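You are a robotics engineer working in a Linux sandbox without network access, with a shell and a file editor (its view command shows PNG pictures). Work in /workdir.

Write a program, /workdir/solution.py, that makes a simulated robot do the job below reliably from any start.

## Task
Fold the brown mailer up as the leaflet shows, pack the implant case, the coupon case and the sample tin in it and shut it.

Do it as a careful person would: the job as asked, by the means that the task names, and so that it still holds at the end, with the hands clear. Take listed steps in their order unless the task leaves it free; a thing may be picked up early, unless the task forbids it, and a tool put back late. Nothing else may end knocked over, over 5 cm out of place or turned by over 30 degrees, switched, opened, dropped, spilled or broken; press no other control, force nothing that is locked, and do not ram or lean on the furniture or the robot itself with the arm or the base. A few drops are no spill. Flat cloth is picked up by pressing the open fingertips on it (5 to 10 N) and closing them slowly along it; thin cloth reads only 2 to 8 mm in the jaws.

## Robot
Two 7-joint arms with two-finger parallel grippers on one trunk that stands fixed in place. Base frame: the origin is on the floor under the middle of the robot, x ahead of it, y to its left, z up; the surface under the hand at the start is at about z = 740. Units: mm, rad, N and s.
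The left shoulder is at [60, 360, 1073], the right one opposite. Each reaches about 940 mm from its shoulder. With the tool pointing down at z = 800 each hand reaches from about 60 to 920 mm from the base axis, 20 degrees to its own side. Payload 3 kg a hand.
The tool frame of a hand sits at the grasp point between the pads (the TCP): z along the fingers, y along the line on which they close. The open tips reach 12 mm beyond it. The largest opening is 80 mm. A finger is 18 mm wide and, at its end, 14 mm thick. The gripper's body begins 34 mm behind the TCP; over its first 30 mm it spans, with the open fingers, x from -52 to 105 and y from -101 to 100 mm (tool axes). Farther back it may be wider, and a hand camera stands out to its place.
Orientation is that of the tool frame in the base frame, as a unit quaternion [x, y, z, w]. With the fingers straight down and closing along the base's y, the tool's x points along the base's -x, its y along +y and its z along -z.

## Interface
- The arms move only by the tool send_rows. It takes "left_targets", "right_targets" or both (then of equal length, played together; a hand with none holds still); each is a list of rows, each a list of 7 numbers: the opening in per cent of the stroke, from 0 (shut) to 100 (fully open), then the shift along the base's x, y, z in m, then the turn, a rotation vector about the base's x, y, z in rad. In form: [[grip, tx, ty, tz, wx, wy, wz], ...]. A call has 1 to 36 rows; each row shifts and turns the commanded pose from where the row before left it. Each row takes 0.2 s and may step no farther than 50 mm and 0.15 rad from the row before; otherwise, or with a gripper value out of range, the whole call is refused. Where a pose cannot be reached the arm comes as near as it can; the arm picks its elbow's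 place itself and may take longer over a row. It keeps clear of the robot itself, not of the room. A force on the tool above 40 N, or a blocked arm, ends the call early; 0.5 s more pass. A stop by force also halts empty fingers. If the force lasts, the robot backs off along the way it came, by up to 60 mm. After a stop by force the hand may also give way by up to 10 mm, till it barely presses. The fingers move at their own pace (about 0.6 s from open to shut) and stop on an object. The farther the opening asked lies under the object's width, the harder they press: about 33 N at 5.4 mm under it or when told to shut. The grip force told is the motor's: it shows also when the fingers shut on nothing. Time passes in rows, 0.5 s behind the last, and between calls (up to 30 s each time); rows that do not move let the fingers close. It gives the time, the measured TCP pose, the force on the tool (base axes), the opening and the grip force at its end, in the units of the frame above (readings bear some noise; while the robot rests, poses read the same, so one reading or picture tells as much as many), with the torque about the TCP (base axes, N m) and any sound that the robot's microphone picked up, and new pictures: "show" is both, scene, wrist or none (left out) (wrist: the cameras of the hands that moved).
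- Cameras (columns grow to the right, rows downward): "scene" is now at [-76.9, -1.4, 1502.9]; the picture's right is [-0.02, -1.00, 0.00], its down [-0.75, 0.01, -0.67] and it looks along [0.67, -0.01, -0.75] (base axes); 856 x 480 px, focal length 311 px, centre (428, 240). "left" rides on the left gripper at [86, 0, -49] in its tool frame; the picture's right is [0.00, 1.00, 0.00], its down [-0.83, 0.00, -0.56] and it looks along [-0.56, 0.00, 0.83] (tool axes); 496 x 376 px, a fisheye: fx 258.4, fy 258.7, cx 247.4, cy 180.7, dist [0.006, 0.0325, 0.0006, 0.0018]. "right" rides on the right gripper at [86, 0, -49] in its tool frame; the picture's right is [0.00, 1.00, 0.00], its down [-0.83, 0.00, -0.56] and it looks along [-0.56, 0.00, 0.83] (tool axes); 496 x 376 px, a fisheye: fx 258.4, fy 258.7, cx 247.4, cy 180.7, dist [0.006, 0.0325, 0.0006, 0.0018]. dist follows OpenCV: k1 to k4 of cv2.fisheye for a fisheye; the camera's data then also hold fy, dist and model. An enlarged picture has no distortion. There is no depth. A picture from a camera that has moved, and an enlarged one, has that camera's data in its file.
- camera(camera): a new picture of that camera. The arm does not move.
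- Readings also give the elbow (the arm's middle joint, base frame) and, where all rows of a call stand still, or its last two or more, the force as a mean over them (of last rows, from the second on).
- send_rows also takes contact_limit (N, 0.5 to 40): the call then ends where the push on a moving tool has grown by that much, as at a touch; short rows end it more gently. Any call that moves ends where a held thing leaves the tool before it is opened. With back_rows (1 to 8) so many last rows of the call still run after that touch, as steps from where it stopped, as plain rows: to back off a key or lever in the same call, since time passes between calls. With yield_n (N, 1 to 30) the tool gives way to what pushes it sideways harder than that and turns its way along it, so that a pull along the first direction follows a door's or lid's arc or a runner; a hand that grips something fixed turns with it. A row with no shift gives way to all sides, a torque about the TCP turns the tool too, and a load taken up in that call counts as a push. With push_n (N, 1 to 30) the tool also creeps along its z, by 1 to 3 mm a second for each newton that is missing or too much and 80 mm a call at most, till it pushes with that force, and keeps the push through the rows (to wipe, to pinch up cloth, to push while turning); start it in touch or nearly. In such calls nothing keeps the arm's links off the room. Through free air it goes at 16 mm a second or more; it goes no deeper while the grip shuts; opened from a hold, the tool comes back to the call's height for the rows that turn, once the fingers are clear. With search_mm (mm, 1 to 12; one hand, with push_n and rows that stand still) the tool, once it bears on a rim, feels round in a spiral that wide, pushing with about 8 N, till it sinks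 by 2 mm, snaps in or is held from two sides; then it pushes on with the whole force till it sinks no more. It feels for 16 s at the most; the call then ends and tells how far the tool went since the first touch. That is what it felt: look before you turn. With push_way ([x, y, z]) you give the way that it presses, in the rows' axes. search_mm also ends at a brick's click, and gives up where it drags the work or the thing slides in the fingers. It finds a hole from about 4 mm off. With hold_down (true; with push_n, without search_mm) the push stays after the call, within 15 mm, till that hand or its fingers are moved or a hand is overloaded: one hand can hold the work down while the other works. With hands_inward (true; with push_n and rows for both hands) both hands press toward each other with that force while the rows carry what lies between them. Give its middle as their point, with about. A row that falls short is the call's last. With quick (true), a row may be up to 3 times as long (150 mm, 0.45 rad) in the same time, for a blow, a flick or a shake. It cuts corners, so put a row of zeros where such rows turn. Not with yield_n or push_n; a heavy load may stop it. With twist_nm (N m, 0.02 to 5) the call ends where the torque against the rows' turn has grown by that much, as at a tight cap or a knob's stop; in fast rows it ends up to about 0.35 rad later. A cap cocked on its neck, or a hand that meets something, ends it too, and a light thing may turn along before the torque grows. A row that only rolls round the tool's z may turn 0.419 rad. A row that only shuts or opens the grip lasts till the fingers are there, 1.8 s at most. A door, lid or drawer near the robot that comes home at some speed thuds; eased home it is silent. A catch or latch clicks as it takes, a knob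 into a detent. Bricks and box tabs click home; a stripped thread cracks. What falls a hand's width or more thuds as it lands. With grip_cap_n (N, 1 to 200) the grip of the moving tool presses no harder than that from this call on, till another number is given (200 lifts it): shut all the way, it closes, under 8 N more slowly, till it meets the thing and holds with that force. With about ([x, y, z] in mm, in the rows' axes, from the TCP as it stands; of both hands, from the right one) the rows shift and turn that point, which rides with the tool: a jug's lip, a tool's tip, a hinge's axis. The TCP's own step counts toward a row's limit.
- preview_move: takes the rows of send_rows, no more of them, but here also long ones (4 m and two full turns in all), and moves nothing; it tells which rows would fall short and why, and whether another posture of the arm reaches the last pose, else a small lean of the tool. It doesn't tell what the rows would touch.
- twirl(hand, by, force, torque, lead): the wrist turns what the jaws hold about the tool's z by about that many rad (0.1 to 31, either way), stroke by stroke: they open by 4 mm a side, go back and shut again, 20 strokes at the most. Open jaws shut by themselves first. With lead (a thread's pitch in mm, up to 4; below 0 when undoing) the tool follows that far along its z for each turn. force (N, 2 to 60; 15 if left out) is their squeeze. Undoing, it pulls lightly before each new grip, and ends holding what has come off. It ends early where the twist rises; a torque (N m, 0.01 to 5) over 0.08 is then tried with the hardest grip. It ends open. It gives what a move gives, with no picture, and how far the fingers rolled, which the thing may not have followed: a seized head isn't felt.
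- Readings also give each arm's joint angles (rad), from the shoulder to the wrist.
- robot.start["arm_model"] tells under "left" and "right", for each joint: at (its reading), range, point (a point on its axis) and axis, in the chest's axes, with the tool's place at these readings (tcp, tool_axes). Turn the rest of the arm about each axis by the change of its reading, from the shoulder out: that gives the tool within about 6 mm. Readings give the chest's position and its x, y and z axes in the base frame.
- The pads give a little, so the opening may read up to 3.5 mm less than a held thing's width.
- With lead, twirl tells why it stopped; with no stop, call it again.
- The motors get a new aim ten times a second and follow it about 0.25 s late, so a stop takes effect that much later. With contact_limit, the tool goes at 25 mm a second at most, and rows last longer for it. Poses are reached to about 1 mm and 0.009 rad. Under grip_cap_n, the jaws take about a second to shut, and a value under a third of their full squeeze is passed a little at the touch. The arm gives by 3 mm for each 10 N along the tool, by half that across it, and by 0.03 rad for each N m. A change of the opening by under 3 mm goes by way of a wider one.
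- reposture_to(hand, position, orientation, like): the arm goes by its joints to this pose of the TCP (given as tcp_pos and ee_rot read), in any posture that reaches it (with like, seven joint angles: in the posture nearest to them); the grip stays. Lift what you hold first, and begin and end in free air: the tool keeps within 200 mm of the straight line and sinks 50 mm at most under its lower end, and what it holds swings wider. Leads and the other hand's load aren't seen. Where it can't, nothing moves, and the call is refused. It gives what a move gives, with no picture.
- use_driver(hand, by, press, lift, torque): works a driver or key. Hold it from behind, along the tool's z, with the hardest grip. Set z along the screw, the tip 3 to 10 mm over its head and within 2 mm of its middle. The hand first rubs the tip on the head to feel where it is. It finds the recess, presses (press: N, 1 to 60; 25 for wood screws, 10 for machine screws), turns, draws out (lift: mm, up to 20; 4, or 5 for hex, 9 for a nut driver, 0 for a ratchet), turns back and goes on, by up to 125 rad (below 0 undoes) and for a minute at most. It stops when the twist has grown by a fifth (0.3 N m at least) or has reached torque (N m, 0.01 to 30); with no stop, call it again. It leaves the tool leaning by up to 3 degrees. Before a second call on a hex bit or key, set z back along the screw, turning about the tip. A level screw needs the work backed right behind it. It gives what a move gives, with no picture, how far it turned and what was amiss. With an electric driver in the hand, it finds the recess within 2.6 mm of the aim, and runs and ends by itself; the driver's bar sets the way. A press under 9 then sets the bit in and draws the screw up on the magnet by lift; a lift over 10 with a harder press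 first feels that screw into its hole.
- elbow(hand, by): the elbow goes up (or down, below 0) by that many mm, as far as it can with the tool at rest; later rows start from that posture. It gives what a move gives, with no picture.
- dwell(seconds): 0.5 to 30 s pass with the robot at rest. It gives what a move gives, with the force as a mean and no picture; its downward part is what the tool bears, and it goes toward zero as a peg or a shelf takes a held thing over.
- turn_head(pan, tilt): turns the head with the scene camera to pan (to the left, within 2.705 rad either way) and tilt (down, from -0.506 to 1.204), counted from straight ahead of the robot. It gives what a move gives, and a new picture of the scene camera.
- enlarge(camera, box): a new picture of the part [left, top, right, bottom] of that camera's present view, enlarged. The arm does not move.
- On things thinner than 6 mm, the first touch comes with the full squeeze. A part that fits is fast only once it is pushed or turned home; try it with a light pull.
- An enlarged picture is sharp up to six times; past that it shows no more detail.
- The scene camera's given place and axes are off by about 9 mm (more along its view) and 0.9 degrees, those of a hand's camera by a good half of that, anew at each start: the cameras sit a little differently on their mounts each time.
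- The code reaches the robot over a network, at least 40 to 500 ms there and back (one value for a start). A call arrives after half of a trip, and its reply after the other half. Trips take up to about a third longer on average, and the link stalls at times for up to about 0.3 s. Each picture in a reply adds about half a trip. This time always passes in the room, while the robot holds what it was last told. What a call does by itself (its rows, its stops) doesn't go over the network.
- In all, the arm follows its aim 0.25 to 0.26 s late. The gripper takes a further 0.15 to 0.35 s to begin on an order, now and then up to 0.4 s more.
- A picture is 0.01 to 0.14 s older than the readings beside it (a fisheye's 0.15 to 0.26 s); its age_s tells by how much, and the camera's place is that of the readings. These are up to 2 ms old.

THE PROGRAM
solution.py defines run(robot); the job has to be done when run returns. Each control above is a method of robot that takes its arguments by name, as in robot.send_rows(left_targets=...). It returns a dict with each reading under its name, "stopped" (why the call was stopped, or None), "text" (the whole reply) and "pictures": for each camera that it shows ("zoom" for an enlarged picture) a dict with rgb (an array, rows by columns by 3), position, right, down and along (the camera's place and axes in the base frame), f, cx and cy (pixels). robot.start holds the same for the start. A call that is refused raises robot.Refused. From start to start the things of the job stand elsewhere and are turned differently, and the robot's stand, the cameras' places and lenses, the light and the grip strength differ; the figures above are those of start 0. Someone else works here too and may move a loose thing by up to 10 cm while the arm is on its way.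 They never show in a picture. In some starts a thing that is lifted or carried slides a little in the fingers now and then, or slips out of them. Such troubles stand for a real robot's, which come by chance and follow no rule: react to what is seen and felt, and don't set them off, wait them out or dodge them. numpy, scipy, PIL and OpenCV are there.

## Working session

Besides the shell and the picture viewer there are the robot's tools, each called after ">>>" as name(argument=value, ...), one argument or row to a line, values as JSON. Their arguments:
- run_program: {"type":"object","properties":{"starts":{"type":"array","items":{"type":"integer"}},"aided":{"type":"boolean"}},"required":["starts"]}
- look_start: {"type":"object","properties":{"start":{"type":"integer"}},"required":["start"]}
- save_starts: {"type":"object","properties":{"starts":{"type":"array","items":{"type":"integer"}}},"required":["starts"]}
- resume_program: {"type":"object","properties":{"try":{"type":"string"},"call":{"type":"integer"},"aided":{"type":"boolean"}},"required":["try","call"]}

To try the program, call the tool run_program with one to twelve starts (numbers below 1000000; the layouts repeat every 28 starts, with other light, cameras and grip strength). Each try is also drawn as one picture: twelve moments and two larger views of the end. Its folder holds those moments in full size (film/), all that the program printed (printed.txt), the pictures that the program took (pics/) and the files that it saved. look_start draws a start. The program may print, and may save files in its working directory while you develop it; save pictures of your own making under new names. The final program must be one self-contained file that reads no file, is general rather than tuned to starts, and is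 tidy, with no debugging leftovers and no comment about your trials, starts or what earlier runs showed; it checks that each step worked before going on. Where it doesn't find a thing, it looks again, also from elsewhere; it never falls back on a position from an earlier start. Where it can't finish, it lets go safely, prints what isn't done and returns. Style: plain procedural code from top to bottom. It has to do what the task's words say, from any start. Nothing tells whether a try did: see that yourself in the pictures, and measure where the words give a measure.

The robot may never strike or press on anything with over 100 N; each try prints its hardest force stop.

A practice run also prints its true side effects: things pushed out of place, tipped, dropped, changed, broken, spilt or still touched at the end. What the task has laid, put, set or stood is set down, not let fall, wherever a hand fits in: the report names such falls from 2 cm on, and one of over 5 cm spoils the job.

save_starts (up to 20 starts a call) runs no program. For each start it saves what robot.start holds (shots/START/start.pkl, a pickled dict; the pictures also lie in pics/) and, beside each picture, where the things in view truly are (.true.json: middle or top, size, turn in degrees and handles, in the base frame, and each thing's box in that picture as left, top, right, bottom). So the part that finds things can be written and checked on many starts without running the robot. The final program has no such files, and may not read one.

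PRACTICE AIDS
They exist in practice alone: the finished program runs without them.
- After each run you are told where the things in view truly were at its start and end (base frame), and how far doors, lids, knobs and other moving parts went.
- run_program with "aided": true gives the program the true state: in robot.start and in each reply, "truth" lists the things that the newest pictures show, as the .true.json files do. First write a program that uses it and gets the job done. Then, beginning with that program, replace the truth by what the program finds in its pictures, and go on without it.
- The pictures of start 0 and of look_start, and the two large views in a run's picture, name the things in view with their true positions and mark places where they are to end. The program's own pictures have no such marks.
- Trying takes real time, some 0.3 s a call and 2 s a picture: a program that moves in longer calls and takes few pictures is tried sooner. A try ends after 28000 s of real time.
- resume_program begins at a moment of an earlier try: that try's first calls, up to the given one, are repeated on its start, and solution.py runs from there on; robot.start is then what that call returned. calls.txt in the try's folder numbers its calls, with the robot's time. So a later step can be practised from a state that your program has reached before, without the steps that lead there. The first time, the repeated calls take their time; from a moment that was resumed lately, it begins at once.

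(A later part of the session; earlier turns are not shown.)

>>> run_program(
  starts=[2,3,4,5,6,7,8,9,10,11,12,13],
  aided=true,
)

```text
start 2: the program ran to its end; ended at 492 s after 230 calls; force stops 0; side effects: none; picture: runs/098_start2/film.png
truly, at the start (base frame, mm): brown mailer middle [434.0, -125.0, 741.0], turned -68.0 degrees; implant case middle [415.0, 258.0, 749.0], turned 120.0 degrees; brown mailer inside top [437.0, -124.0, 743.0], turned -68.0 degrees; coupon case middle [505.0, -458.0, 748.0], turned -38.0 degrees; sample tin middle [626.0, -309.0, 749.0], turned 70.0 degrees; brown mailer left back ear middle [471.0, 11.0, 741.0], turned to 0.0 degrees (shut 90.0, open 0.0); brown mailer left lid wing middle [552.0, 37.0, 741.0], turned to 0.0 degrees (shut 90.0, open 0.0); brown mailer left wall top middle [373.0, 29.0, 741.0], turned to -0.0 degrees (shut 90.0, open 0.0); brown mailer left outer wall middle [387.0, -6.0, 741.0], turned to -0.0 degrees (shut 90.0, open 0.0); brown mailer left inner wall middle [359.0, 64.0, 741.0], turned to -0.0 degrees (shut 90.0, open 0.0); brown mailer back wall middle [514.0, -93.0, 741.0], turned to -0.0 degrees (shut 90.0, open 0.0); brown mailer lid middle [592.0, -62.0, 741.0], turned to -0.0 degrees (shut 90.0, open 0.0); brown mailer right inner wall middle [508.0, -314.0, 741.0], turned to -0.0 degrees (shut 90.0, open 0.0); brown mailer right wall top middle [494.0, -279.0, 741.0], turned to -0.0 degrees (shut 90.0, open 0.0); brown mailer right outer wall middle [481.0, -244.0, 741.0], turned to -0.0 degrees (shut 90.0, open 0.0); brown mailer left front ear middle [314.0, -51.0, 741.0], turned to -0.0 degrees (shut 90.0, open 0.0)
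truly, at the end (base frame, mm): brown mailer middle [487.0, -4.0, 759.0], turned -91.0 degrees; implant case middle [422.0, 375.0, 749.0], turned -180.0 degrees; coupon case middle [505.0, -458.0, 748.0], turned -38.0 degrees; sample tin middle [619.0, -405.0, 749.0], turned 70.0 degrees; brown mailer left inner wall middle [513.0, 178.0, 818.0], turned to 1.3 degrees (shut 90.0, open 0.0); brown mailer right inner wall middle [482.0, -207.0, 760.0], turned to 0.5 degrees (shut 90.0, open 0.0); brown mailer left wall top middle [505.0, 149.0, 797.0], turned to 1.2 degrees (shut 90.0, open 0.0); brown mailer right wall top middle [483.0, -170.0, 759.0], turned to 0.4 degrees (shut 90.0, open 0.0); brown mailer right outer wall middle [484.0, -132.0, 759.0], turned to -0.2 degrees (shut 90.0, open 0.0); brown mailer left outer wall middle [497.0, 118.0, 777.0], turned to 34.7 degrees (shut 90.0, open 0.0); brown mailer right front ear middle [466.0, -92.0, 804.0], turned to 93.0 degrees (shut 90.0, open 0.0); brown mailer left front ear middle [470.0, 85.0, 803.0], turned to 93.4 degrees (shut 90.0, open 0.0); brown mailer right back ear middle [548.0, -103.0, 778.0], turned to 70.6 degrees (shut 90.0, open 0.0); brown mailer left back ear middle [553.0, 92.0, 778.0], turned to 70.9 degrees (shut 90.0, open 0.0); brown mailer right lid wing middle [638.0, -115.0, 769.0], turned to 0.1 degrees (shut 90.0, open 0.0); brown mailer left lid wing middle [643.0, 99.0, 768.0], turned to -0.1 degrees (shut 90.0, open 0.0)
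truly, parts that move: brown mailer left back ear turns from 90 (shut) to 0 (open) degrees: 0 at the start, -2.6 to 140.2 on the way, 70.9 at the end; brown mailer left lid wing turns from 90 (shut) to 0 (open) degrees: 0 at the start, -2 to 0 on the way, -0.1 at the end; brown mailer left wall top turns from 90 (shut) to 0 (open) degrees: -0 at the start, -0.5 to 7.7 on the way, 1.2 at the end; brown mailer left outer wall turns from 90 (shut) to 0 (open) degrees: -0 at the start, -1.1 to 78.8 on the way, 34.7 at the end; brown mailer left inner wall turns from 90 (shut) to 0 (open) degrees: -0 at the start, -0.1 to 6.9 on the way, 1.3 at the end; brown mailer back wall turns from 90 (shut) to 0 (open) degrees: -0 at the start, -2.5 to 137.5 on the way, 54.4 at the end; brown mailer lid turns from 90 (shut) to 0 (open) degrees: -0 at the start, -102.1 to 11.2 on the way, -49.8 at the end; brown mailer right inner wall turns from 90 (shut) to 0 (open) degrees: -0 at the start, -0 to 0.6 on the way, 0.5 at the end
Trying to start the right wall: the mailer does not look as it should.
Not done: I could not start the right wall (the mailer does not look as it should), nor do the steps after it.

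start 3: the program ran to its end; ended at 1117 s after 477 calls; force stops 0; side effects: none; picture: runs/098_start3/film.png
truly, at the start (base frame, mm): brown mailer middle [482.0, 165.0, 741.0], turned -117.0 degrees; implant case middle [550.0, 508.0, 749.0], turned 137.0 degrees; brown mailer inside top [486.0, 163.0, 743.0], turned -117.0 degrees; coupon case middle [488.0, -122.0, 748.0], turned 92.0 degrees; sample tin middle [522.0, -339.0, 749.0], turned 122.0 degrees; brown mailer left front ear middle [458.0, 304.0, 741.0], turned to -0.0 degrees (shut 90.0, open 0.0); brown mailer front wall middle [406.0, 204.0, 741.0], turned to 0.0 degrees (shut 90.0, open 0.0); brown mailer left outer wall middle [540.0, 279.0, 741.0], turned to -0.0 degrees (shut 90.0, open 0.0); brown mailer left wall top middle [557.0, 313.0, 741.0], turned to -0.0 degrees (shut 90.0, open 0.0); brown mailer left inner wall middle [574.0, 346.0, 741.0], turned to -0.0 degrees (shut 90.0, open 0.0); brown mailer left back ear middle [609.0, 227.0, 741.0], turned to 0.0 degrees (shut 90.0, open 0.0); brown mailer back wall middle [559.0, 126.0, 741.0], turned to -0.0 degrees (shut 90.0, open 0.0); brown mailer right front ear middle [356.0, 103.0, 741.0], turned to -0.0 degrees (shut 90.0, open 0.0); brown mailer right lid wing middle [585.0, -8.0, 741.0], turned to 0.0 degrees (shut 90.0, open 0.0); brown mailer right outer wall middle [424.0, 51.0, 741.0], turned to -0.0 degrees (shut 90.0, open 0.0); brown mailer tuck flap middle [706.0, 51.0, 741.0], turned to -0.0 degrees (shut 90.0, open 0.0)
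truly, at the end (base frame, mm): brown mailer middle [493.0, 1.0, 741.0], turned -92.0 degrees; implant case middle [550.0, 508.0, 749.0], turned 137.0 degrees; brown mailer inside top [497.0, 1.0, 743.0], turned -92.0 degrees; coupon case middle [627.0, -285.0, 748.0], turned 0.0 degrees; sample tin middle [522.0, -339.0, 749.0], turned 122.0 degrees; brown mailer right lid wing middle [582.0, -109.0, 840.0], turned to -0.0 degrees (shut 90.0, open 0.0); brown mailer left wall top middle [496.0, 91.0, 810.0], turned to 94.3 degrees (shut 90.0, open 0.0); brown mailer right wall top middle [490.0, -89.0, 810.0], turned to 94.3 degrees (shut 90.0, open 0.0); brown mailer left lid wing middle [589.0, 106.0, 840.0], turned to -0.1 degrees (shut 90.0, open 0.0); brown mailer left outer wall middle [496.0, 95.0, 776.0], turned to 89.6 degrees (shut 90.0, open 0.0); brown mailer right outer wall middle [490.0, -92.0, 776.0], turned to 89.6 degrees (shut 90.0, open 0.0); brown mailer left inner wall middle [496.0, 88.0, 776.0], turned to 85.1 degrees (shut 90.0, open 0.0); brown mailer right inner wall middle [490.0, -85.0, 776.0], turned to 85.0 degrees (shut 90.0, open 0.0); brown mailer left back ear middle [525.0, 90.0, 775.0], turned to 89.4 degrees (shut 90.0, open 0.0)
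truly, parts that move: brown mailer left front ear turns from 90 (shut) to 0 (open) degrees: -0 at the start, -33.5 to 172 on the way, 89.4 at the end; brown mailer front wall turns from 90 (shut) to 0 (open) degrees: 0 at the start, -6.2 to 150.6 on the way, 88.7 at the end; brown mailer left outer wall turns from 90 (shut) to 0 (open) degrees: -0 at the start, -1.2 to 90.4 on the way, 89.6 at the end; brown mailer left wall top turns from 90 (shut) to 0 (open) degrees: -0 at the start, -0.5 to 98.7 on the way, 94.3 at the end; brown mailer left inner wall turns from 90 (shut) to 0 (open) degrees: -0 at the start, -0 to 109.9 on the way, 85.1 at the end; brown mailer left back ear turns from 90 (shut) to 0 (open) degrees: 0 at the start, -3.6 to 143.2 on the way, 89.4 at the end; brown mailer back wall turns from 90 (shut) to 0 (open) degrees: -0 at the start, -2.5 to 138.7 on the way, 88.7 at the end; brown mailer right front ear turns from 90 (shut) to 0 (open) degrees: -0 at the start, -33.5 to 172 on the way, 89.9 at the end
Trying to pack the implant case: the hand did not get hold of the implant case.
Trying to pack the implant case: the hand did not get hold of the implant case.
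Trying to pack the implant case: the hand did not get hold of the implant case.
Not done: I could not pack the implant case (the hand did not get hold of the implant case), nor do the steps after it.

start 4: the program ran to its end; ended at 973 s after 399 calls; force stops 0; side effects: none; picture: runs/098_start4/film.png
truly, at the start (base frame, mm): brown mailer middle [414.0, 40.0, 741.0], turned -64.0 degrees; implant case middle [417.0, 318.0, 749.0], turned -158.0 degrees; brown mailer inside top [418.0, 41.0, 743.0], turned -64.0 degrees; coupon case middle [356.0, -285.0, 748.0], turned 89.0 degrees; sample tin middle [401.0, -400.0, 749.0], turned -127.0 degrees; brown mailer lid middle [568.0, 113.0, 741.0], turned to -0.0 degrees (shut 90.0, open 0.0); brown mailer back wall middle [492.0, 77.0, 741.0], turned to -0.0 degrees (shut 90.0, open 0.0); brown mailer left lid wing middle [521.0, 210.0, 741.0], turned to 0.0 degrees (shut 90.0, open 0.0); brown mailer tuck flap middle [640.0, 148.0, 741.0], turned to -0.0 degrees (shut 90.0, open 0.0); brown mailer left back ear middle [441.0, 178.0, 741.0], turned to 0.0 degrees (shut 90.0, open 0.0); brown mailer right lid wing middle [614.0, 16.0, 741.0], turned to 0.0 degrees (shut 90.0, open 0.0); brown mailer right back ear middle [539.0, -25.0, 741.0], turned to 0.0 degrees (shut 90.0, open 0.0); brown mailer right inner wall middle [502.0, -143.0, 741.0], turned to -0.0 degrees (shut 90.0, open 0.0); brown mailer left outer wall middle [359.0, 155.0, 741.0], turned to -0.0 degrees (shut 90.0, open 0.0); brown mailer right wall top middle [486.0, -110.0, 741.0], turned to -0.0 degrees (shut 90.0, open 0.0); brown mailer right outer wall middle [470.0, -76.0, 741.0], turned to -0.0 degrees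 (shut 90.0, open 0.0)
truly, at the end (base frame, mm): brown mailer middle [495.0, 8.0, 741.0], turned -90.0 degrees; implant case middle [498.0, 30.0, 752.0], turned 180.0 degrees; brown mailer inside top [499.0, 8.0, 743.0], turned -90.0 degrees; coupon case middle [498.0, -23.0, 751.0], turned -2.0 degrees; brown mailer left wall top middle [495.0, 98.0, 810.0], turned to 93.7 degrees (shut 90.0, open 0.0); brown mailer right wall top middle [494.0, -82.0, 810.0], turned to 93.9 degrees (shut 90.0, open 0.0); brown mailer left front ear middle [464.0, 98.0, 776.0], turned to 89.4 degrees (shut 90.0, open 0.0); brown mailer left outer wall middle [495.0, 101.0, 776.0], turned to 89.6 degrees (shut 90.0, open 0.0); brown mailer left inner wall middle [495.0, 94.0, 776.0], turned to 85.6 degrees (shut 90.0, open 0.0); brown mailer left lid wing middle [499.0, 90.0, 783.0], turned to 89.7 degrees (shut 90.0, open 0.0); brown mailer right front ear middle [464.0, -82.0, 776.0], turned to 89.4 degrees (shut 90.0, open 0.0); brown mailer right outer wall middle [494.0, -86.0, 776.0], turned to 89.6 degrees (shut 90.0, open 0.0); brown mailer right inner wall middle [494.0, -79.0, 776.0], turned to 85.5 degrees (shut 90.0, open 0.0); brown mailer right back ear middle [523.0, -83.0, 775.0], turned to 89.4 degrees (shut 90.0, open 0.0); brown mailer right lid wing middle [498.0, -68.0, 784.0], turned to 103.3 degrees (shut 90.0, open 0.0); brown mailer lid middle [497.0, 8.0, 809.0], turned to 92.2 degrees (shut 90.0, open 0.0)
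truly, parts that move: brown mailer lid turns from 90 (shut) to 0 (open) degrees: -0 at the start, -101.9 to 92.3 on the way, 92.2 at the end; brown mailer back wall turns from 90 (shut) to 0 (open) degrees: -0 at the start, -1.8 to 137.1 on the way, 89.8 at the end; brown mailer left lid wing turns from 90 (shut) to 0 (open) degrees: 0 at the start, -1.8 to 163.1 on the way, 89.7 at the end; brown mailer tuck flap turns from 90 (shut) to 0 (open) degrees: -0 at the start, -0 to 118.3 on the way, 87.2 at the end; brown mailer left back ear turns from 90 (shut) to 0 (open) degrees: 0 at the start, -2 to 143.2 on the way, 89.4 at the end; brown mailer right lid wing turns from 90 (shut) to 0 (open) degrees: 0 at the start, 0 to 172 on the way, 103.3 at the end; brown mailer right back ear turns from 90 (shut) to 0 (open) degrees: 0 at the start, -2.7 to 143.2 on the way, 89.4 at the end; brown mailer right inner wall turns from 90 (shut) to 0 (open) degrees: -0 at the start, -0 to 109.2 on the way, 85.5 at the end
The mailer is folded, packed and shut.

start 5: the program ran to its end; ended at 839 s after 414 calls; force stops 0; side effects: none; picture: runs/098_start5/film.png
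truly, at the start (base frame, mm): brown mailer middle [518.0, 5.0, 741.0], turned -32.0 degrees; implant case middle [438.0, 275.0, 749.0], turned -57.0 degrees; brown mailer inside top [520.0, 8.0, 743.0], turned -32.0 degrees; coupon case middle [392.0, -221.0, 748.0], turned -169.0 degrees; sample tin middle [552.0, -245.0, 749.0], turned -133.0 degrees; brown mailer lid middle [609.0, 149.0, 741.0], turned to -0.0 degrees (shut 90.0, open 0.0); brown mailer right front ear middle [568.0, -127.0, 741.0], turned to -0.0 degrees (shut 90.0, open 0.0); brown mailer tuck flap middle [652.0, 217.0, 741.0], turned to -0.0 degrees (shut 90.0, open 0.0); brown mailer right lid wing middle [699.0, 91.0, 741.0], turned to 0.0 degrees (shut 90.0, open 0.0); brown mailer back wall middle [564.0, 78.0, 741.0], turned to -0.0 degrees (shut 90.0, open 0.0); brown mailer left lid wing middle [518.0, 206.0, 741.0], turned to 0.0 degrees (shut 90.0, open 0.0); brown mailer front wall middle [472.0, -68.0, 741.0], turned to 0.0 degrees (shut 90.0, open 0.0); brown mailer right back ear middle [658.0, 16.0, 741.0], turned to 0.0 degrees (shut 90.0, open 0.0); brown mailer left back ear middle [468.0, 136.0, 741.0], turned to 0.0 degrees (shut 90.0, open 0.0); brown mailer right outer wall middle [626.0, -63.0, 741.0], turned to -0.0 degrees (shut 90.0, open 0.0); brown mailer right wall top middle [658.0, -84.0, 741.0], turned to -0.0 degrees (shut 90.0, open 0.0)
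truly, at the end (base frame, mm): brown mailer middle [498.0, 16.0, 741.0], turned -90.0 degrees; implant case middle [502.0, 40.0, 752.0], turned -1.0 degrees; brown mailer inside top [502.0, 16.0, 743.0], turned -90.0 degrees; sample tin middle [497.0, 34.0, 770.0], turned 166.0 degrees; brown mailer left wall top middle [499.0, 106.0, 810.0], turned to 93.5 degrees (shut 90.0, open 0.0); brown mailer left front ear middle [467.0, 106.0, 777.0], turned to 89.4 degrees (shut 90.0, open 0.0); brown mailer left outer wall middle [499.0, 109.0, 776.0], turned to 89.6 degrees (shut 90.0, open 0.0); brown mailer left inner wall middle [499.0, 102.0, 776.0], turned to 85.9 degrees (shut 90.0, open 0.0); brown mailer left lid wing middle [502.0, 98.0, 783.0], turned to 89.1 degrees (shut 90.0, open 0.0); brown mailer right wall top middle [497.0, -74.0, 810.0], turned to 93.7 degrees (shut 90.0, open 0.0); brown mailer left back ear middle [527.0, 106.0, 775.0], turned to 89.5 degrees (shut 90.0, open 0.0); brown mailer right front ear middle [465.0, -74.0, 777.0], turned to 89.4 degrees (shut 90.0, open 0.0); brown mailer right outer wall middle [497.0, -78.0, 776.0], turned to 89.6 degrees (shut 90.0, open 0.0); brown mailer right inner wall middle [497.0, -70.0, 776.0], turned to 85.7 degrees (shut 90.0, open 0.0); brown mailer right back ear middle [526.0, -74.0, 775.0], turned to 89.5 degrees (shut 90.0, open 0.0); brown mailer right lid wing middle [501.0, -60.0, 784.0], turned to 103.2 degrees (shut 90.0, open 0.0)
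truly, parts that move: brown mailer lid turns from 90 (shut) to 0 (open) degrees: -0 at the start, -101.6 to 92.6 on the way, 92.6 at the end; brown mailer right front ear turns from 90 (shut) to 0 (open) degrees: -0 at the start, -32.4 to 172 on the way, 89.4 at the end; brown mailer tuck flap turns from 90 (shut) to 0 (open) degrees: -0 at the start, -0 to 119.7 on the way, 86.8 at the end; brown mailer right lid wing turns from 90 (shut) to 0 (open) degrees: 0 at the start, -0.1 to 172 on the way, 103.2 at the end; brown mailer back wall turns from 90 (shut) to 0 (open) degrees: -0 at the start, -2.6 to 137.9 on the way, 90 at the end; brown mailer left lid wing turns from 90 (shut) to 0 (open) degrees: 0 at the start, -1.6 to 163.3 on the way, 89.1 at the end; brown mailer front wall turns from 90 (shut) to 0 (open) degrees: 0 at the start, -6.1 to 150.4 on the way, 84.6 at the end; brown mailer right back ear turns from 90 (shut) to 0 (open) degrees: 0 at the start, -3.6 to 140.6 on the way, 89.5 at the end
The mailer is folded, packed and shut.

start 6: the program ran to its end; ended at 95 s after 64 calls; force stops 0; side effects: none; picture: runs/098_start6/film.png
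truly, at the start (base frame, mm): brown mailer middle [517.0, 119.0, 741.0], turned -36.0 degrees; implant case middle [422.0, 420.0, 749.0], turned 44.0 degrees; brown mailer inside top [520.0, 122.0, 743.0], turned -36.0 degrees; coupon case middle [374.0, -243.0, 748.0], turned -114.0 degrees; sample tin middle [455.0, -145.0, 749.0], turned 100.0 degrees; brown mailer right front ear middle [558.0, -16.0, 741.0], turned to -0.0 degrees (shut 90.0, open 0.0); brown mailer left back ear middle [477.0, 254.0, 741.0], turned to 0.0 degrees (shut 90.0, open 0.0); brown mailer left outer wall middle [414.0, 195.0, 741.0], turned to -0.0 degrees (shut 90.0, open 0.0); brown mailer left wall top middle [384.0, 217.0, 741.0], turned to -0.0 degrees (shut 90.0, open 0.0); brown mailer left inner wall middle [354.0, 239.0, 741.0], turned to -0.0 degrees (shut 90.0, open 0.0); brown mailer right inner wall middle [680.0, -1.0, 741.0], turned to -0.0 degrees (shut 90.0, open 0.0); brown mailer right wall top middle [651.0, 20.0, 741.0], turned to -0.0 degrees (shut 90.0, open 0.0); brown mailer left lid wing middle [532.0, 319.0, 741.0], turned to 0.0 degrees (shut 90.0, open 0.0); brown mailer right outer wall middle [620.0, 43.0, 741.0], turned to -0.0 degrees (shut 90.0, open 0.0); brown mailer back wall middle [568.0, 188.0, 741.0], turned to -0.0 degrees (shut 90.0, open 0.0); brown mailer left front ear middle [376.0, 118.0, 741.0], turned to -0.0 degrees (shut 90.0, open 0.0)
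truly, at the end (base frame, mm): brown mailer middle [517.0, 119.0, 741.0], turned -36.0 degrees; implant case middle [422.0, 424.0, 749.0], turned 44.0 degrees; brown mailer inside top [520.0, 122.0, 743.0], turned -36.0 degrees; coupon case middle [374.0, -243.0, 748.0], turned -114.0 degrees; sample tin middle [455.0, -145.0, 749.0], turned 100.0 degrees; brown mailer left lid wing middle [532.0, 319.0, 741.0], turned to 0.0 degrees (shut 90.0, open 0.0); brown mailer left back ear middle [477.0, 254.0, 741.0], turned to 0.0 degrees (shut 90.0, open 0.0); brown mailer left inner wall middle [354.0, 239.0, 741.0], turned to -0.0 degrees (shut 90.0, open 0.0); brown mailer left wall top middle [384.0, 217.0, 741.0], turned to -0.0 degrees (shut 90.0, open 0.0); brown mailer left outer wall middle [414.0, 195.0, 741.0], turned to -0.0 degrees (shut 90.0, open 0.0); brown mailer lid middle [618.0, 256.0, 741.0], turned to -0.0 degrees (shut 90.0, open 0.0); brown mailer tuck flap middle [666.0, 321.0, 741.0], turned to -0.0 degrees (shut 90.0, open 0.0); brown mailer back wall middle [568.0, 188.0, 741.0], turned to -0.0 degrees (shut 90.0, open 0.0); brown mailer left front ear middle [376.0, 118.0, 741.0], turned to -0.0 degrees (shut 90.0, open 0.0); brown mailer right lid wing middle [704.0, 192.0, 741.0], turned to 0.0 degrees (shut 90.0, open 0.0); brown mailer front wall middle [466.0, 50.0, 741.0], turned to 0.0 degrees (shut 90.0, open 0.0)
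truly, parts that move: brown mailer right front ear turns from 90 (shut) to 0 (open) degrees: -0 at the start, -0 to -0 on the way, -0 at the end; brown mailer left back ear turns from 90 (shut) to 0 (open) degrees: 0 at the start, 0 to 0 on the way, 0 at the end; brown mailer left outer wall turns from 90 (shut) to 0 (open) degrees: -0 at the start, -0 to -0 on the way, -0 at the end; brown mailer left wall top turns from 90 (shut) to 0 (open) degrees: -0 at the start, -0 to -0 on the way, -0 at the end; brown mailer left inner wall turns from 90 (shut) to 0 (open) degrees: -0 at the start, -0 to -0 on the way, -0 at the end; brown mailer right inner wall turns from 90 (shut) to 0 (open) degrees: -0 at the start, -0 to -0 on the way, -0 at the end; brown mailer right wall top turns from 90 (shut) to 0 (open) degrees: -0 at the start, -0 to -0 on the way, -0 at the end; brown mailer left lid wing turns from 90 (shut) to 0 (open) degrees: 0 at the start, 0 to 0 on the way, 0 at the end
Trying to slide the blank to the table's edge: there is no free place for the implant case.
Trying to slide the blank to the table's edge: there is no free place for the implant case.
Trying to slide the blank to the table's edge: there is no free place for the implant case.
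Not done: I could not slide the blank to the table's edge (there is no free place for the implant case), nor do the steps after it.

start 7: the program ran to its end; ended at 937 s after 394 calls; force stops 0; side effects: none; picture: runs/098_start7/film.png
truly, at the start (base frame, mm): brown mailer middle [525.0, -39.0, 741.0], turned -118.0 degrees; implant case middle [474.0, 211.0, 749.0], turned -47.0 degrees; brown mailer inside top [528.0, -41.0, 743.0], turned -118.0 degrees; coupon case middle [445.0, -315.0, 748.0], turned -5.0 degrees; sample tin middle [536.0, -346.0, 749.0], turned 5.0 degrees; brown mailer left front ear middle [504.0, 101.0, 741.0], turned to -0.0 degrees (shut 90.0, open 0.0); brown mailer front wall middle [449.0, 2.0, 741.0], turned to 0.0 degrees (shut 90.0, open 0.0); brown mailer left outer wall middle [585.0, 74.0, 741.0], turned to -0.0 degrees (shut 90.0, open 0.0); brown mailer left wall top middle [603.0, 107.0, 741.0], turned to -0.0 degrees (shut 90.0, open 0.0); brown mailer left inner wall middle [621.0, 140.0, 741.0], turned to -0.0 degrees (shut 90.0, open 0.0); brown mailer left back ear middle [653.0, 21.0, 741.0], turned to 0.0 degrees (shut 90.0, open 0.0); brown mailer right front ear middle [397.0, -98.0, 741.0], turned to -0.0 degrees (shut 90.0, open 0.0); brown mailer back wall middle [601.0, -79.0, 741.0], turned to -0.0 degrees (shut 90.0, open 0.0); brown mailer right outer wall middle [464.0, -152.0, 741.0], turned to -0.0 degrees (shut 90.0, open 0.0); brown mailer right back ear middle [546.0, -178.0, 741.0], turned to 0.0 degrees (shut 90.0, open 0.0); brown mailer right wall top middle [446.0, -185.0, 741.0], turned to -0.0 degrees (shut 90.0, open 0.0)
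truly, at the end (base frame, mm): brown mailer middle [493.0, 17.0, 741.0], turned -91.0 degrees; implant case middle [496.0, 41.0, 752.0], turned -1.0 degrees; brown mailer inside top [497.0, 17.0, 743.0], turned -91.0 degrees; coupon case middle [494.0, -13.0, 751.0], turned -3.0 degrees; sample tin middle [498.0, 35.0, 770.0], turned 6.0 degrees; brown mailer left wall top middle [495.0, 107.0, 810.0], turned to 93.7 degrees (shut 90.0, open 0.0); brown mailer left front ear middle [463.0, 107.0, 777.0], turned to 89.4 degrees (shut 90.0, open 0.0); brown mailer left outer wall middle [495.0, 110.0, 776.0], turned to 89.6 degrees (shut 90.0, open 0.0); brown mailer left lid wing middle [495.0, 99.0, 789.0], turned to 89.0 degrees (shut 90.0, open 0.0); brown mailer left inner wall middle [494.0, 103.0, 776.0], turned to 85.7 degrees (shut 90.0, open 0.0); brown mailer right wall top middle [492.0, -73.0, 810.0], turned to 93.7 degrees (shut 90.0, open 0.0); brown mailer right front ear middle [460.0, -73.0, 777.0], turned to 89.4 degrees (shut 90.0, open 0.0); brown mailer right outer wall middle [491.0, -77.0, 776.0], turned to 89.6 degrees (shut 90.0, open 0.0); brown mailer right inner wall middle [492.0, -70.0, 776.0], turned to 85.7 degrees (shut 90.0, open 0.0); brown mailer right lid wing middle [492.0, -59.0, 790.0], turned to 103.2 degrees (shut 90.0, open 0.0); brown mailer right back ear middle [520.0, -74.0, 774.0], turned to 89.5 degrees (shut 90.0, open 0.0)
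truly, parts that move: brown mailer left front ear turns from 90 (shut) to 0 (open) degrees: -0 at the start, -30.6 to 172 on the way, 89.4 at the end; brown mailer front wall turns from 90 (shut) to 0 (open) degrees: 0 at the start, -5.4 to 149.9 on the way, 84.5 at the end; brown mailer left outer wall turns from 90 (shut) to 0 (open) degrees: -0 at the start, -1 to 90.4 on the way, 89.6 at the end; brown mailer left wall top turns from 90 (shut) to 0 (open) degrees: -0 at the start, -0.5 to 99.1 on the way, 93.7 at the end; brown mailer left inner wall turns from 90 (shut) to 0 (open) degrees: -0 at the start, -0 to 109.8 on the way, 85.7 at the end; brown mailer left back ear turns from 90 (shut) to 0 (open) degrees: 0 at the start, -2.5 to 143.1 on the way, 89.5 at the end; brown mailer right front ear turns from 90 (shut) to 0 (open) degrees: -0 at the start, -30.6 to 172 on the way, 89.4 at the end; brown mailer back wall turns from 90 (shut) to 0 (open) degrees: -0 at the start, -2.2 to 137.5 on the way, 90.1 at the end
The mailer is folded, packed and shut.

start 8: the program ran to its end; ended at 802 s after 395 calls; force stops 0; side effects: none; picture: runs/098_start8/film.png
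truly, at the start (base frame, mm): brown mailer middle [459.0, -10.0, 741.0], turned -156.0 degrees; implant case middle [421.0, 263.0, 749.0], turned 39.0 degrees; brown mailer inside top [461.0, -14.0, 743.0], turned -156.0 degrees; coupon case middle [446.0, -279.0, 748.0], turned -149.0 degrees; sample tin middle [590.0, -348.0, 749.0], turned -152.0 degrees; brown mailer tuck flap middle [561.0, -240.0, 741.0], turned to -0.0 degrees (shut 90.0, open 0.0); brown mailer left inner wall middle [645.0, 72.0, 741.0], turned to -0.0 degrees (shut 90.0, open 0.0); brown mailer left wall top middle [611.0, 57.0, 741.0], turned to -0.0 degrees (shut 90.0, open 0.0); brown mailer left front ear middle [528.0, 113.0, 741.0], turned to -0.0 degrees (shut 90.0, open 0.0); brown mailer left outer wall middle [576.0, 42.0, 741.0], turned to -0.0 degrees (shut 90.0, open 0.0); brown mailer lid middle [529.0, -166.0, 741.0], turned to -0.0 degrees (shut 90.0, open 0.0); brown mailer right lid wing middle [430.0, -209.0, 741.0], turned to 0.0 degrees (shut 90.0, open 0.0); brown mailer left back ear middle [597.0, -42.0, 741.0], turned to 0.0 degrees (shut 90.0, open 0.0); brown mailer front wall middle [425.0, 68.0, 741.0], turned to 0.0 degrees (shut 90.0, open 0.0); brown mailer left lid wing middle [626.0, -122.0, 741.0], turned to 0.0 degrees (shut 90.0, open 0.0); leaflet middle [906.0, -31.0, 873.0], turned -103.0 degrees
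truly, at the end (base frame, mm): brown mailer middle [496.0, 3.0, 741.0], turned -92.0 degrees; implant case middle [496.0, 27.0, 752.0], turned -2.0 degrees; brown mailer inside top [500.0, 2.0, 743.0], turned -92.0 degrees; coupon case middle [495.0, -27.0, 751.0], turned 178.0 degrees; sample tin middle [497.0, 20.0, 770.0], turned -154.0 degrees; brown mailer left wall top middle [499.0, 93.0, 810.0], turned to 94.0 degrees (shut 90.0, open 0.0); brown mailer right wall top middle [493.0, -88.0, 810.0], turned to 93.8 degrees (shut 90.0, open 0.0); brown mailer left front ear middle [467.0, 94.0, 776.0], turned to 89.4 degrees (shut 90.0, open 0.0); brown mailer left outer wall middle [499.0, 96.0, 776.0], turned to 89.6 degrees (shut 90.0, open 0.0); brown mailer left lid wing middle [500.0, 85.0, 789.0], turned to 89.0 degrees (shut 90.0, open 0.0); brown mailer right front ear middle [462.0, -87.0, 776.0], turned to 89.4 degrees (shut 90.0, open 0.0); brown mailer right outer wall middle [493.0, -91.0, 776.0], turned to 89.6 degrees (shut 90.0, open 0.0); brown mailer left inner wall middle [498.0, 89.0, 776.0], turned to 85.4 degrees (shut 90.0, open 0.0); brown mailer right inner wall middle [493.0, -84.0, 776.0], turned to 85.6 degrees (shut 90.0, open 0.0); brown mailer right lid wing middle [495.0, -74.0, 790.0], turned to 103.2 degrees (shut 90.0, open 0.0); brown mailer left back ear middle [528.0, 92.0, 775.0], turned to 89.4 degrees (shut 90.0, open 0.0)
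truly, parts that move: brown mailer tuck flap turns from 90 (shut) to 0 (open) degrees: -0 at the start, -0 to 118.7 on the way, 91.9 at the end; brown mailer left inner wall turns from 90 (shut) to 0 (open) degrees: -0 at the start, -0 to 109.7 on the way, 85.4 at the end; brown mailer left wall top turns from 90 (shut) to 0 (open) degrees: -0 at the start, -0.5 to 98.9 on the way, 94 at the end; brown mailer left front ear turns from 90 (shut) to 0 (open) degrees: -0 at the start, -35.1 to 172 on the way, 89.4 at the end; brown mailer left outer wall turns from 90 (shut) to 0 (open) degrees: -0 at the start, -2.2 to 90.4 on the way, 89.6 at the end; brown mailer lid turns from 90 (shut) to 0 (open) degrees: -0 at the start, -103 to 93.3 on the way, 86.3 at the end; brown mailer right lid wing turns from 90 (shut) to 0 (open) degrees: 0 at the start, -0.2 to 172 on the way, 103.2 at the end; brown mailer left back ear turns from 90 (shut) to 0 (open) degrees: 0 at the start, -2.5 to 140.9 on the way, 89.4 at the end
The mailer is folded, packed and shut.

start 9: the program ran to its end; ended at 843 s after 406 calls; force stops 0; side effects: none; picture: runs/098_start9/film.png
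truly, at the start (base frame, mm): brown mailer middle [425.0, 162.0, 741.0], turned -115.0 degrees; implant case middle [338.0, 436.0, 749.0], turned 158.0 degrees; brown mailer inside top [429.0, 160.0, 743.0], turned -115.0 degrees; coupon case middle [438.0, -238.0, 748.0], turned 98.0 degrees; sample tin middle [481.0, -112.0, 749.0], turned -26.0 degrees; brown mailer left inner wall middle [511.0, 346.0, 741.0], turned to -0.0 degrees (shut 90.0, open 0.0); brown mailer left wall top middle [495.0, 312.0, 741.0], turned to -0.0 degrees (shut 90.0, open 0.0); brown mailer left outer wall middle [479.0, 278.0, 741.0], turned to -0.0 degrees (shut 90.0, open 0.0); brown mailer left front ear middle [396.0, 300.0, 741.0], turned to -0.0 degrees (shut 90.0, open 0.0); brown mailer left back ear middle [549.0, 228.0, 741.0], turned to 0.0 degrees (shut 90.0, open 0.0); brown mailer right inner wall middle [339.0, -22.0, 741.0], turned to -0.0 degrees (shut 90.0, open 0.0); brown mailer right wall top middle [355.0, 12.0, 741.0], turned to -0.0 degrees (shut 90.0, open 0.0); brown mailer right back ear middle [454.0, 24.0, 741.0], turned to 0.0 degrees (shut 90.0, open 0.0); brown mailer right outer wall middle [371.0, 46.0, 741.0], turned to -0.0 degrees (shut 90.0, open 0.0); brown mailer right lid wing middle [533.0, -7.0, 741.0], turned to 0.0 degrees (shut 90.0, open 0.0); brown mailer left lid wing middle [624.0, 188.0, 741.0], turned to 0.0 degrees (shut 90.0, open 0.0)
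truly, at the end (base frame, mm): brown mailer middle [496.0, 14.0, 741.0], turned -91.0 degrees; implant case middle [501.0, 38.0, 752.0], turned 178.0 degrees; brown mailer inside top [500.0, 14.0, 743.0], turned -91.0 degrees; sample tin middle [498.0, 31.0, 770.0], turned -87.0 degrees; brown mailer left wall top middle [498.0, 105.0, 810.0], turned to 94.0 degrees (shut 90.0, open 0.0); brown mailer left front ear middle [468.0, 105.0, 776.0], turned to 89.4 degrees (shut 90.0, open 0.0); brown mailer left outer wall middle [498.0, 108.0, 776.0], turned to 89.6 degrees (shut 90.0, open 0.0); brown mailer left inner wall middle [498.0, 101.0, 776.0], turned to 85.4 degrees (shut 90.0, open 0.0); brown mailer left lid wing middle [501.0, 97.0, 783.0], turned to 89.4 degrees (shut 90.0, open 0.0); brown mailer right wall top middle [494.0, -76.0, 810.0], turned to 93.8 degrees (shut 90.0, open 0.0); brown mailer left back ear middle [527.0, 104.0, 774.0], turned to 89.5 degrees (shut 90.0, open 0.0); brown mailer right front ear middle [463.0, -75.0, 776.0], turned to 89.4 degrees (shut 90.0, open 0.0); brown mailer right outer wall middle [494.0, -79.0, 776.0], turned to 89.6 degrees (shut 90.0, open 0.0); brown mailer right inner wall middle [494.0, -72.0, 776.0], turned to 85.5 degrees (shut 90.0, open 0.0); brown mailer right back ear middle [523.0, -76.0, 774.0], turned to 89.5 degrees (shut 90.0, open 0.0); brown mailer right lid wing middle [497.0, -62.0, 784.0], turned to 103.2 degrees (shut 90.0, open 0.0)
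truly, parts that move: brown mailer left inner wall turns from 90 (shut) to 0 (open) degrees: -0 at the start, -0 to 110.2 on the way, 85.4 at the end; brown mailer left wall top turns from 90 (shut) to 0 (open) degrees: -0 at the start, -0.5 to 99 on the way, 94 at the end; brown mailer left outer wall turns from 90 (shut) to 0 (open) degrees: -0 at the start, -2 to 90.3 on the way, 89.6 at the end; brown mailer left front ear turns from 90 (shut) to 0 (open) degrees: -0 at the start, -34.7 to 172 on the way, 89.4 at the end; brown mailer left back ear turns from 90 (shut) to 0 (open) degrees: 0 at the start, -3.9 to 141.4 on the way, 89.5 at the end; brown mailer right inner wall turns from 90 (shut) to 0 (open) degrees: -0 at the start, -0 to 109.9 on the way, 85.5 at the end; brown mailer right wall top turns from 90 (shut) to 0 (open) degrees: -0 at the start, -0.5 to 99.1 on the way, 93.8 at the end; brown mailer right back ear turns from 90 (shut) to 0 (open) degrees: 0 at the start, -4.8 to 141.4 on the way, 89.5 at the end
The mailer is folded, packed and shut.

start 10: the program ran to its end; ended at 841 s after 489 calls; force stops 0; side effects: none; picture: runs/098_start10/film.png
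truly, at the start (base frame, mm): brown mailer middle [368.0, -82.0, 741.0], turned -82.0 degrees; implant case middle [516.0, 245.0, 749.0], turned 65.0 degrees; brown mailer inside top [372.0, -82.0, 743.0], turned -82.0 degrees; coupon case middle [310.0, -315.0, 748.0], turned 10.0 degrees; sample tin middle [475.0, -467.0, 749.0], turned -140.0 degrees; brown mailer left lid wing middle [523.0, 46.0, 741.0], turned to 0.0 degrees (shut 90.0, open 0.0); brown mailer left back ear middle [437.0, 40.0, 741.0], turned to 0.0 degrees (shut 90.0, open 0.0); brown mailer left outer wall middle [352.0, 45.0, 741.0], turned to -0.0 degrees (shut 90.0, open 0.0); brown mailer left wall top middle [347.0, 82.0, 741.0], turned to -0.0 degrees (shut 90.0, open 0.0); brown mailer lid middle [537.0, -60.0, 741.0], turned to -0.0 degrees (shut 90.0, open 0.0); brown mailer back wall middle [454.0, -71.0, 741.0], turned to -0.0 degrees (shut 90.0, open 0.0); brown mailer left inner wall middle [342.0, 119.0, 741.0], turned to -0.0 degrees (shut 90.0, open 0.0); brown mailer right inner wall middle [395.0, -283.0, 741.0], turned to -0.0 degrees (shut 90.0, open 0.0); brown mailer tuck flap middle [617.0, -49.0, 741.0], turned to -0.0 degrees (shut 90.0, open 0.0); brown mailer right wall top middle [390.0, -247.0, 741.0], turned to -0.0 degrees (shut 90.0, open 0.0); brown mailer left front ear middle [270.0, 18.0, 741.0], turned to -0.0 degrees (shut 90.0, open 0.0)
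truly, at the end (base frame, mm): brown mailer middle [490.0, 11.0, 741.0], turned -90.0 degrees; implant case middle [495.0, 35.0, 752.0], turned 1.0 degrees; brown mailer inside top [494.0, 11.0, 743.0], turned -90.0 degrees; coupon case middle [476.0, -410.0, 748.0], turned 0.0 degrees; sample tin middle [479.0, -464.0, 749.0], turned -140.0 degrees; brown mailer left wall top middle [490.0, 101.0, 810.0], turned to 94.8 degrees (shut 90.0, open 0.0); brown mailer left lid wing middle [585.0, 119.0, 839.0], turned to 0.1 degrees (shut 90.0, open 0.0); brown mailer left front ear middle [460.0, 101.0, 775.0], turned to 89.4 degrees (shut 90.0, open 0.0); brown mailer left outer wall middle [490.0, 105.0, 776.0], turned to 89.6 degrees (shut 90.0, open 0.0); brown mailer right wall top middle [491.0, -79.0, 810.0], turned to 94.3 degrees (shut 90.0, open 0.0); brown mailer right lid wing middle [587.0, -96.0, 839.0], turned to -0.4 degrees (shut 90.0, open 0.0); brown mailer left inner wall middle [490.0, 97.0, 776.0], turned to 84.5 degrees (shut 90.0, open 0.0); brown mailer left back ear middle [520.0, 101.0, 776.0], turned to 89.4 degrees (shut 90.0, open 0.0); brown mailer right front ear middle [461.0, -79.0, 775.0], turned to 89.4 degrees (shut 90.0, open 0.0); brown mailer right outer wall middle [491.0, -83.0, 776.0], turned to 89.6 degrees (shut 90.0, open 0.0); brown mailer right inner wall middle [491.0, -75.0, 776.0], turned to 85.0 degrees (shut 90.0, open 0.0)
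truly, parts that move: brown mailer left lid wing turns from 90 (shut) to 0 (open) degrees: 0 at the start, -1.3 to 0.2 on the way, 0.1 at the end; brown mailer left back ear turns from 90 (shut) to 0 (open) degrees: 0 at the start, -3.8 to 138.5 on the way, 89.4 at the end; brown mailer left outer wall turns from 90 (shut) to 0 (open) degrees: -0 at the start, -2 to 90.3 on the way, 89.6 at the end; brown mailer left wall top turns from 90 (shut) to 0 (open) degrees: -0 at the start, -0.5 to 98.7 on the way, 94.8 at the end; brown mailer lid turns from 90 (shut) to 0 (open) degrees: -0 at the start, -102.9 to 11.4 on the way, -51.4 at the end; brown mailer back wall turns from 90 (shut) to 0 (open) degrees: -0 at the start, -1.9 to 138.9 on the way, 86.8 at the end; brown mailer left inner wall turns from 90 (shut) to 0 (open) degrees: -0 at the start, -0.1 to 109.5 on the way, 84.5 at the end; brown mailer right inner wall turns from 90 (shut) to 0 (open) degrees: -0 at the start, -0 to 112.9 on the way, 85 at the end
Trying to pack the coupon case: the hand did not get hold of the coupon case.
Trying to pack the coupon case: the hand did not get hold of the coupon case.
Trying to pack the coupon case: the hand did not get hold of the coupon case.
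Not done: I could not pack the coupon case (the hand did not get hold of the coupon case), nor do the steps after it.

start 11: the program ran to its end; ended at 816 s after 403 calls; force stops 0; side effects: none; picture: runs/098_start11/film.png
truly, at the start (base frame, mm): brown mailer middle [456.0, 42.0, 741.0], turned -64.0 degrees; implant case middle [470.0, 527.0, 749.0], turned -106.0 degrees; brown mailer inside top [460.0, 44.0, 743.0], turned -64.0 degrees; coupon case middle [683.0, -86.0, 748.0], turned -38.0 degrees; sample tin middle [449.0, -285.0, 749.0], turned -56.0 degrees; brown mailer right inner wall middle [546.0, -140.0, 741.0], turned to -0.0 degrees (shut 90.0, open 0.0); brown mailer right wall top middle [530.0, -107.0, 741.0], turned to -0.0 degrees (shut 90.0, open 0.0); brown mailer right outer wall middle [513.0, -73.0, 741.0], turned to -0.0 degrees (shut 90.0, open 0.0); brown mailer right front ear middle [430.0, -96.0, 741.0], turned to -0.0 degrees (shut 90.0, open 0.0); brown mailer left inner wall middle [367.0, 224.0, 741.0], turned to -0.0 degrees (shut 90.0, open 0.0); brown mailer left wall top middle [383.0, 191.0, 741.0], turned to -0.0 degrees (shut 90.0, open 0.0); brown mailer left back ear middle [482.0, 180.0, 741.0], turned to 0.0 degrees (shut 90.0, open 0.0); brown mailer right back ear middle [582.0, -22.0, 741.0], turned to 0.0 degrees (shut 90.0, open 0.0); brown mailer left outer wall middle [400.0, 157.0, 741.0], turned to -0.0 degrees (shut 90.0, open 0.0); brown mailer left lid wing middle [561.0, 213.0, 741.0], turned to 0.0 degrees (shut 90.0, open 0.0); brown mailer left front ear middle [331.0, 106.0, 741.0], turned to -0.0 degrees (shut 90.0, open 0.0)
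truly, at the end (base frame, mm): brown mailer middle [502.0, 8.0, 741.0], turned -89.0 degrees; implant case middle [505.0, 31.0, 752.0], turned -180.0 degrees; brown mailer inside top [506.0, 8.0, 743.0], turned -89.0 degrees; coupon case middle [507.0, -23.0, 751.0], turned -179.0 degrees; brown mailer left wall top middle [501.0, 98.0, 810.0], turned to 94.1 degrees (shut 90.0, open 0.0); brown mailer right wall top middle [503.0, -83.0, 810.0], turned to 93.8 degrees (shut 90.0, open 0.0); brown mailer left front ear middle [469.0, 97.0, 776.0], turned to 89.4 degrees (shut 90.0, open 0.0); brown mailer left outer wall middle [501.0, 101.0, 776.0], turned to 89.6 degrees (shut 90.0, open 0.0); brown mailer left lid wing middle [503.0, 90.0, 789.0], turned to 89.0 degrees (shut 90.0, open 0.0); brown mailer left inner wall middle [501.0, 94.0, 776.0], turned to 85.3 degrees (shut 90.0, open 0.0); brown mailer right front ear middle [471.0, -83.0, 776.0], turned to 89.4 degrees (shut 90.0, open 0.0); brown mailer right outer wall middle [503.0, -86.0, 776.0], turned to 89.6 degrees (shut 90.0, open 0.0); brown mailer right inner wall middle [503.0, -79.0, 776.0], turned to 85.6 degrees (shut 90.0, open 0.0); brown mailer right lid wing middle [505.0, -69.0, 789.0], turned to 103.2 degrees (shut 90.0, open 0.0); brown mailer right back ear middle [532.0, -82.0, 775.0], turned to 89.4 degrees (shut 90.0, open 0.0); brown mailer lid middle [505.0, 8.0, 814.0], turned to 87.5 degrees (shut 90.0, open 0.0)
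truly, parts that move: brown mailer right inner wall turns from 90 (shut) to 0 (open) degrees: -0 at the start, -1.8 to 112.4 on the way, 85.6 at the end; brown mailer right wall top turns from 90 (shut) to 0 (open) degrees: -0 at the start, -0 to 95.1 on the way, 93.8 at the end; brown mailer right outer wall turns from 90 (shut) to 0 (open) degrees: -0 at the start, -4.2 to 90.4 on the way, 89.6 at the end; brown mailer right front ear turns from 90 (shut) to 0 (open) degrees: -0 at the start, -18.8 to 172 on the way, 89.4 at the end; brown mailer left inner wall turns from 90 (shut) to 0 (open) degrees: -0 at the start, -0 to 110.5 on the way, 85.3 at the end; brown mailer left wall top turns from 90 (shut) to 0 (open) degrees: -0 at the start, -0.5 to 96 on the way, 94.1 at the end; brown mailer left back ear turns from 90 (shut) to 0 (open) degrees: 0 at the start, -2.1 to 142.7 on the way, 89.4 at the end; brown mailer right back ear turns from 90 (shut) to 0 (open) degrees: 0 at the start, -2.9 to 143.3 on the way, 89.4 at the end
The mailer is folded, packed and shut.

start 12: the program ran to its end; ended at 934 s after 423 calls; force stops 0; side effects: none; picture: runs/098_start12/film.png
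truly, at the start (base frame, mm): brown mailer middle [435.0, 159.0, 741.0], turned -117.0 degrees; implant case middle [548.0, 456.0, 749.0], turned -128.0 degrees; brown mailer inside top [438.0, 157.0, 743.0], turned -117.0 degrees; coupon case middle [471.0, -252.0, 748.0], turned 87.0 degrees; sample tin middle [374.0, -111.0, 749.0], turned 126.0 degrees; brown mailer right lid wing middle [538.0, -14.0, 741.0], turned to 0.0 degrees (shut 90.0, open 0.0); brown mailer right back ear middle [459.0, 20.0, 741.0], turned to 0.0 degrees (shut 90.0, open 0.0); brown mailer right wall top middle [360.0, 11.0, 741.0], turned to -0.0 degrees (shut 90.0, open 0.0); brown mailer right inner wall middle [343.0, -22.0, 741.0], turned to -0.0 degrees (shut 90.0, open 0.0); brown mailer right outer wall middle [377.0, 44.0, 741.0], turned to -0.0 degrees (shut 90.0, open 0.0); brown mailer left front ear middle [410.0, 297.0, 741.0], turned to -0.0 degrees (shut 90.0, open 0.0); brown mailer left wall top middle [510.0, 307.0, 741.0], turned to -0.0 degrees (shut 90.0, open 0.0); brown mailer left outer wall middle [492.0, 273.0, 741.0], turned to -0.0 degrees (shut 90.0, open 0.0); brown mailer lid middle [587.0, 82.0, 741.0], turned to -0.0 degrees (shut 90.0, open 0.0); brown mailer left inner wall middle [526.0, 340.0, 741.0], turned to -0.0 degrees (shut 90.0, open 0.0); brown mailer back wall middle [512.0, 120.0, 741.0], turned to -0.0 degrees (shut 90.0, open 0.0)
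truly, at the end (base frame, mm): brown mailer middle [504.0, 5.0, 741.0], turned -90.0 degrees; implant case middle [508.0, 29.0, 752.0], turned 180.0 degrees; brown mailer inside top [508.0, 5.0, 743.0], turned -90.0 degrees; coupon case middle [502.0, -24.0, 751.0], turned -1.0 degrees; sample tin middle [503.0, 24.0, 770.0], turned 31.0 degrees; brown mailer left wall top middle [504.0, 95.0, 810.0], turned to 94.4 degrees (shut 90.0, open 0.0); brown mailer right wall top middle [504.0, -85.0, 810.0], turned to 93.7 degrees (shut 90.0, open 0.0); brown mailer left front ear middle [472.0, 95.0, 776.0], turned to 89.4 degrees (shut 90.0, open 0.0); brown mailer left outer wall middle [504.0, 99.0, 776.0], turned to 89.6 degrees (shut 90.0, open 0.0); brown mailer left lid wing middle [506.0, 87.0, 793.0], turned to 90.0 degrees (shut 90.0, open 0.0); brown mailer left inner wall middle [504.0, 91.0, 776.0], turned to 85.0 degrees (shut 90.0, open 0.0); brown mailer right front ear middle [472.0, -85.0, 776.0], turned to 89.4 degrees (shut 90.0, open 0.0); brown mailer right outer wall middle [504.0, -88.0, 776.0], turned to 89.6 degrees (shut 90.0, open 0.0); brown mailer right lid wing middle [506.0, -71.0, 793.0], turned to 103.2 degrees (shut 90.0, open 0.0); brown mailer right inner wall middle [504.0, -81.0, 776.0], turned to 85.7 degrees (shut 90.0, open 0.0); brown mailer right back ear middle [534.0, -85.0, 775.0], turned to 89.4 degrees (shut 90.0, open 0.0)
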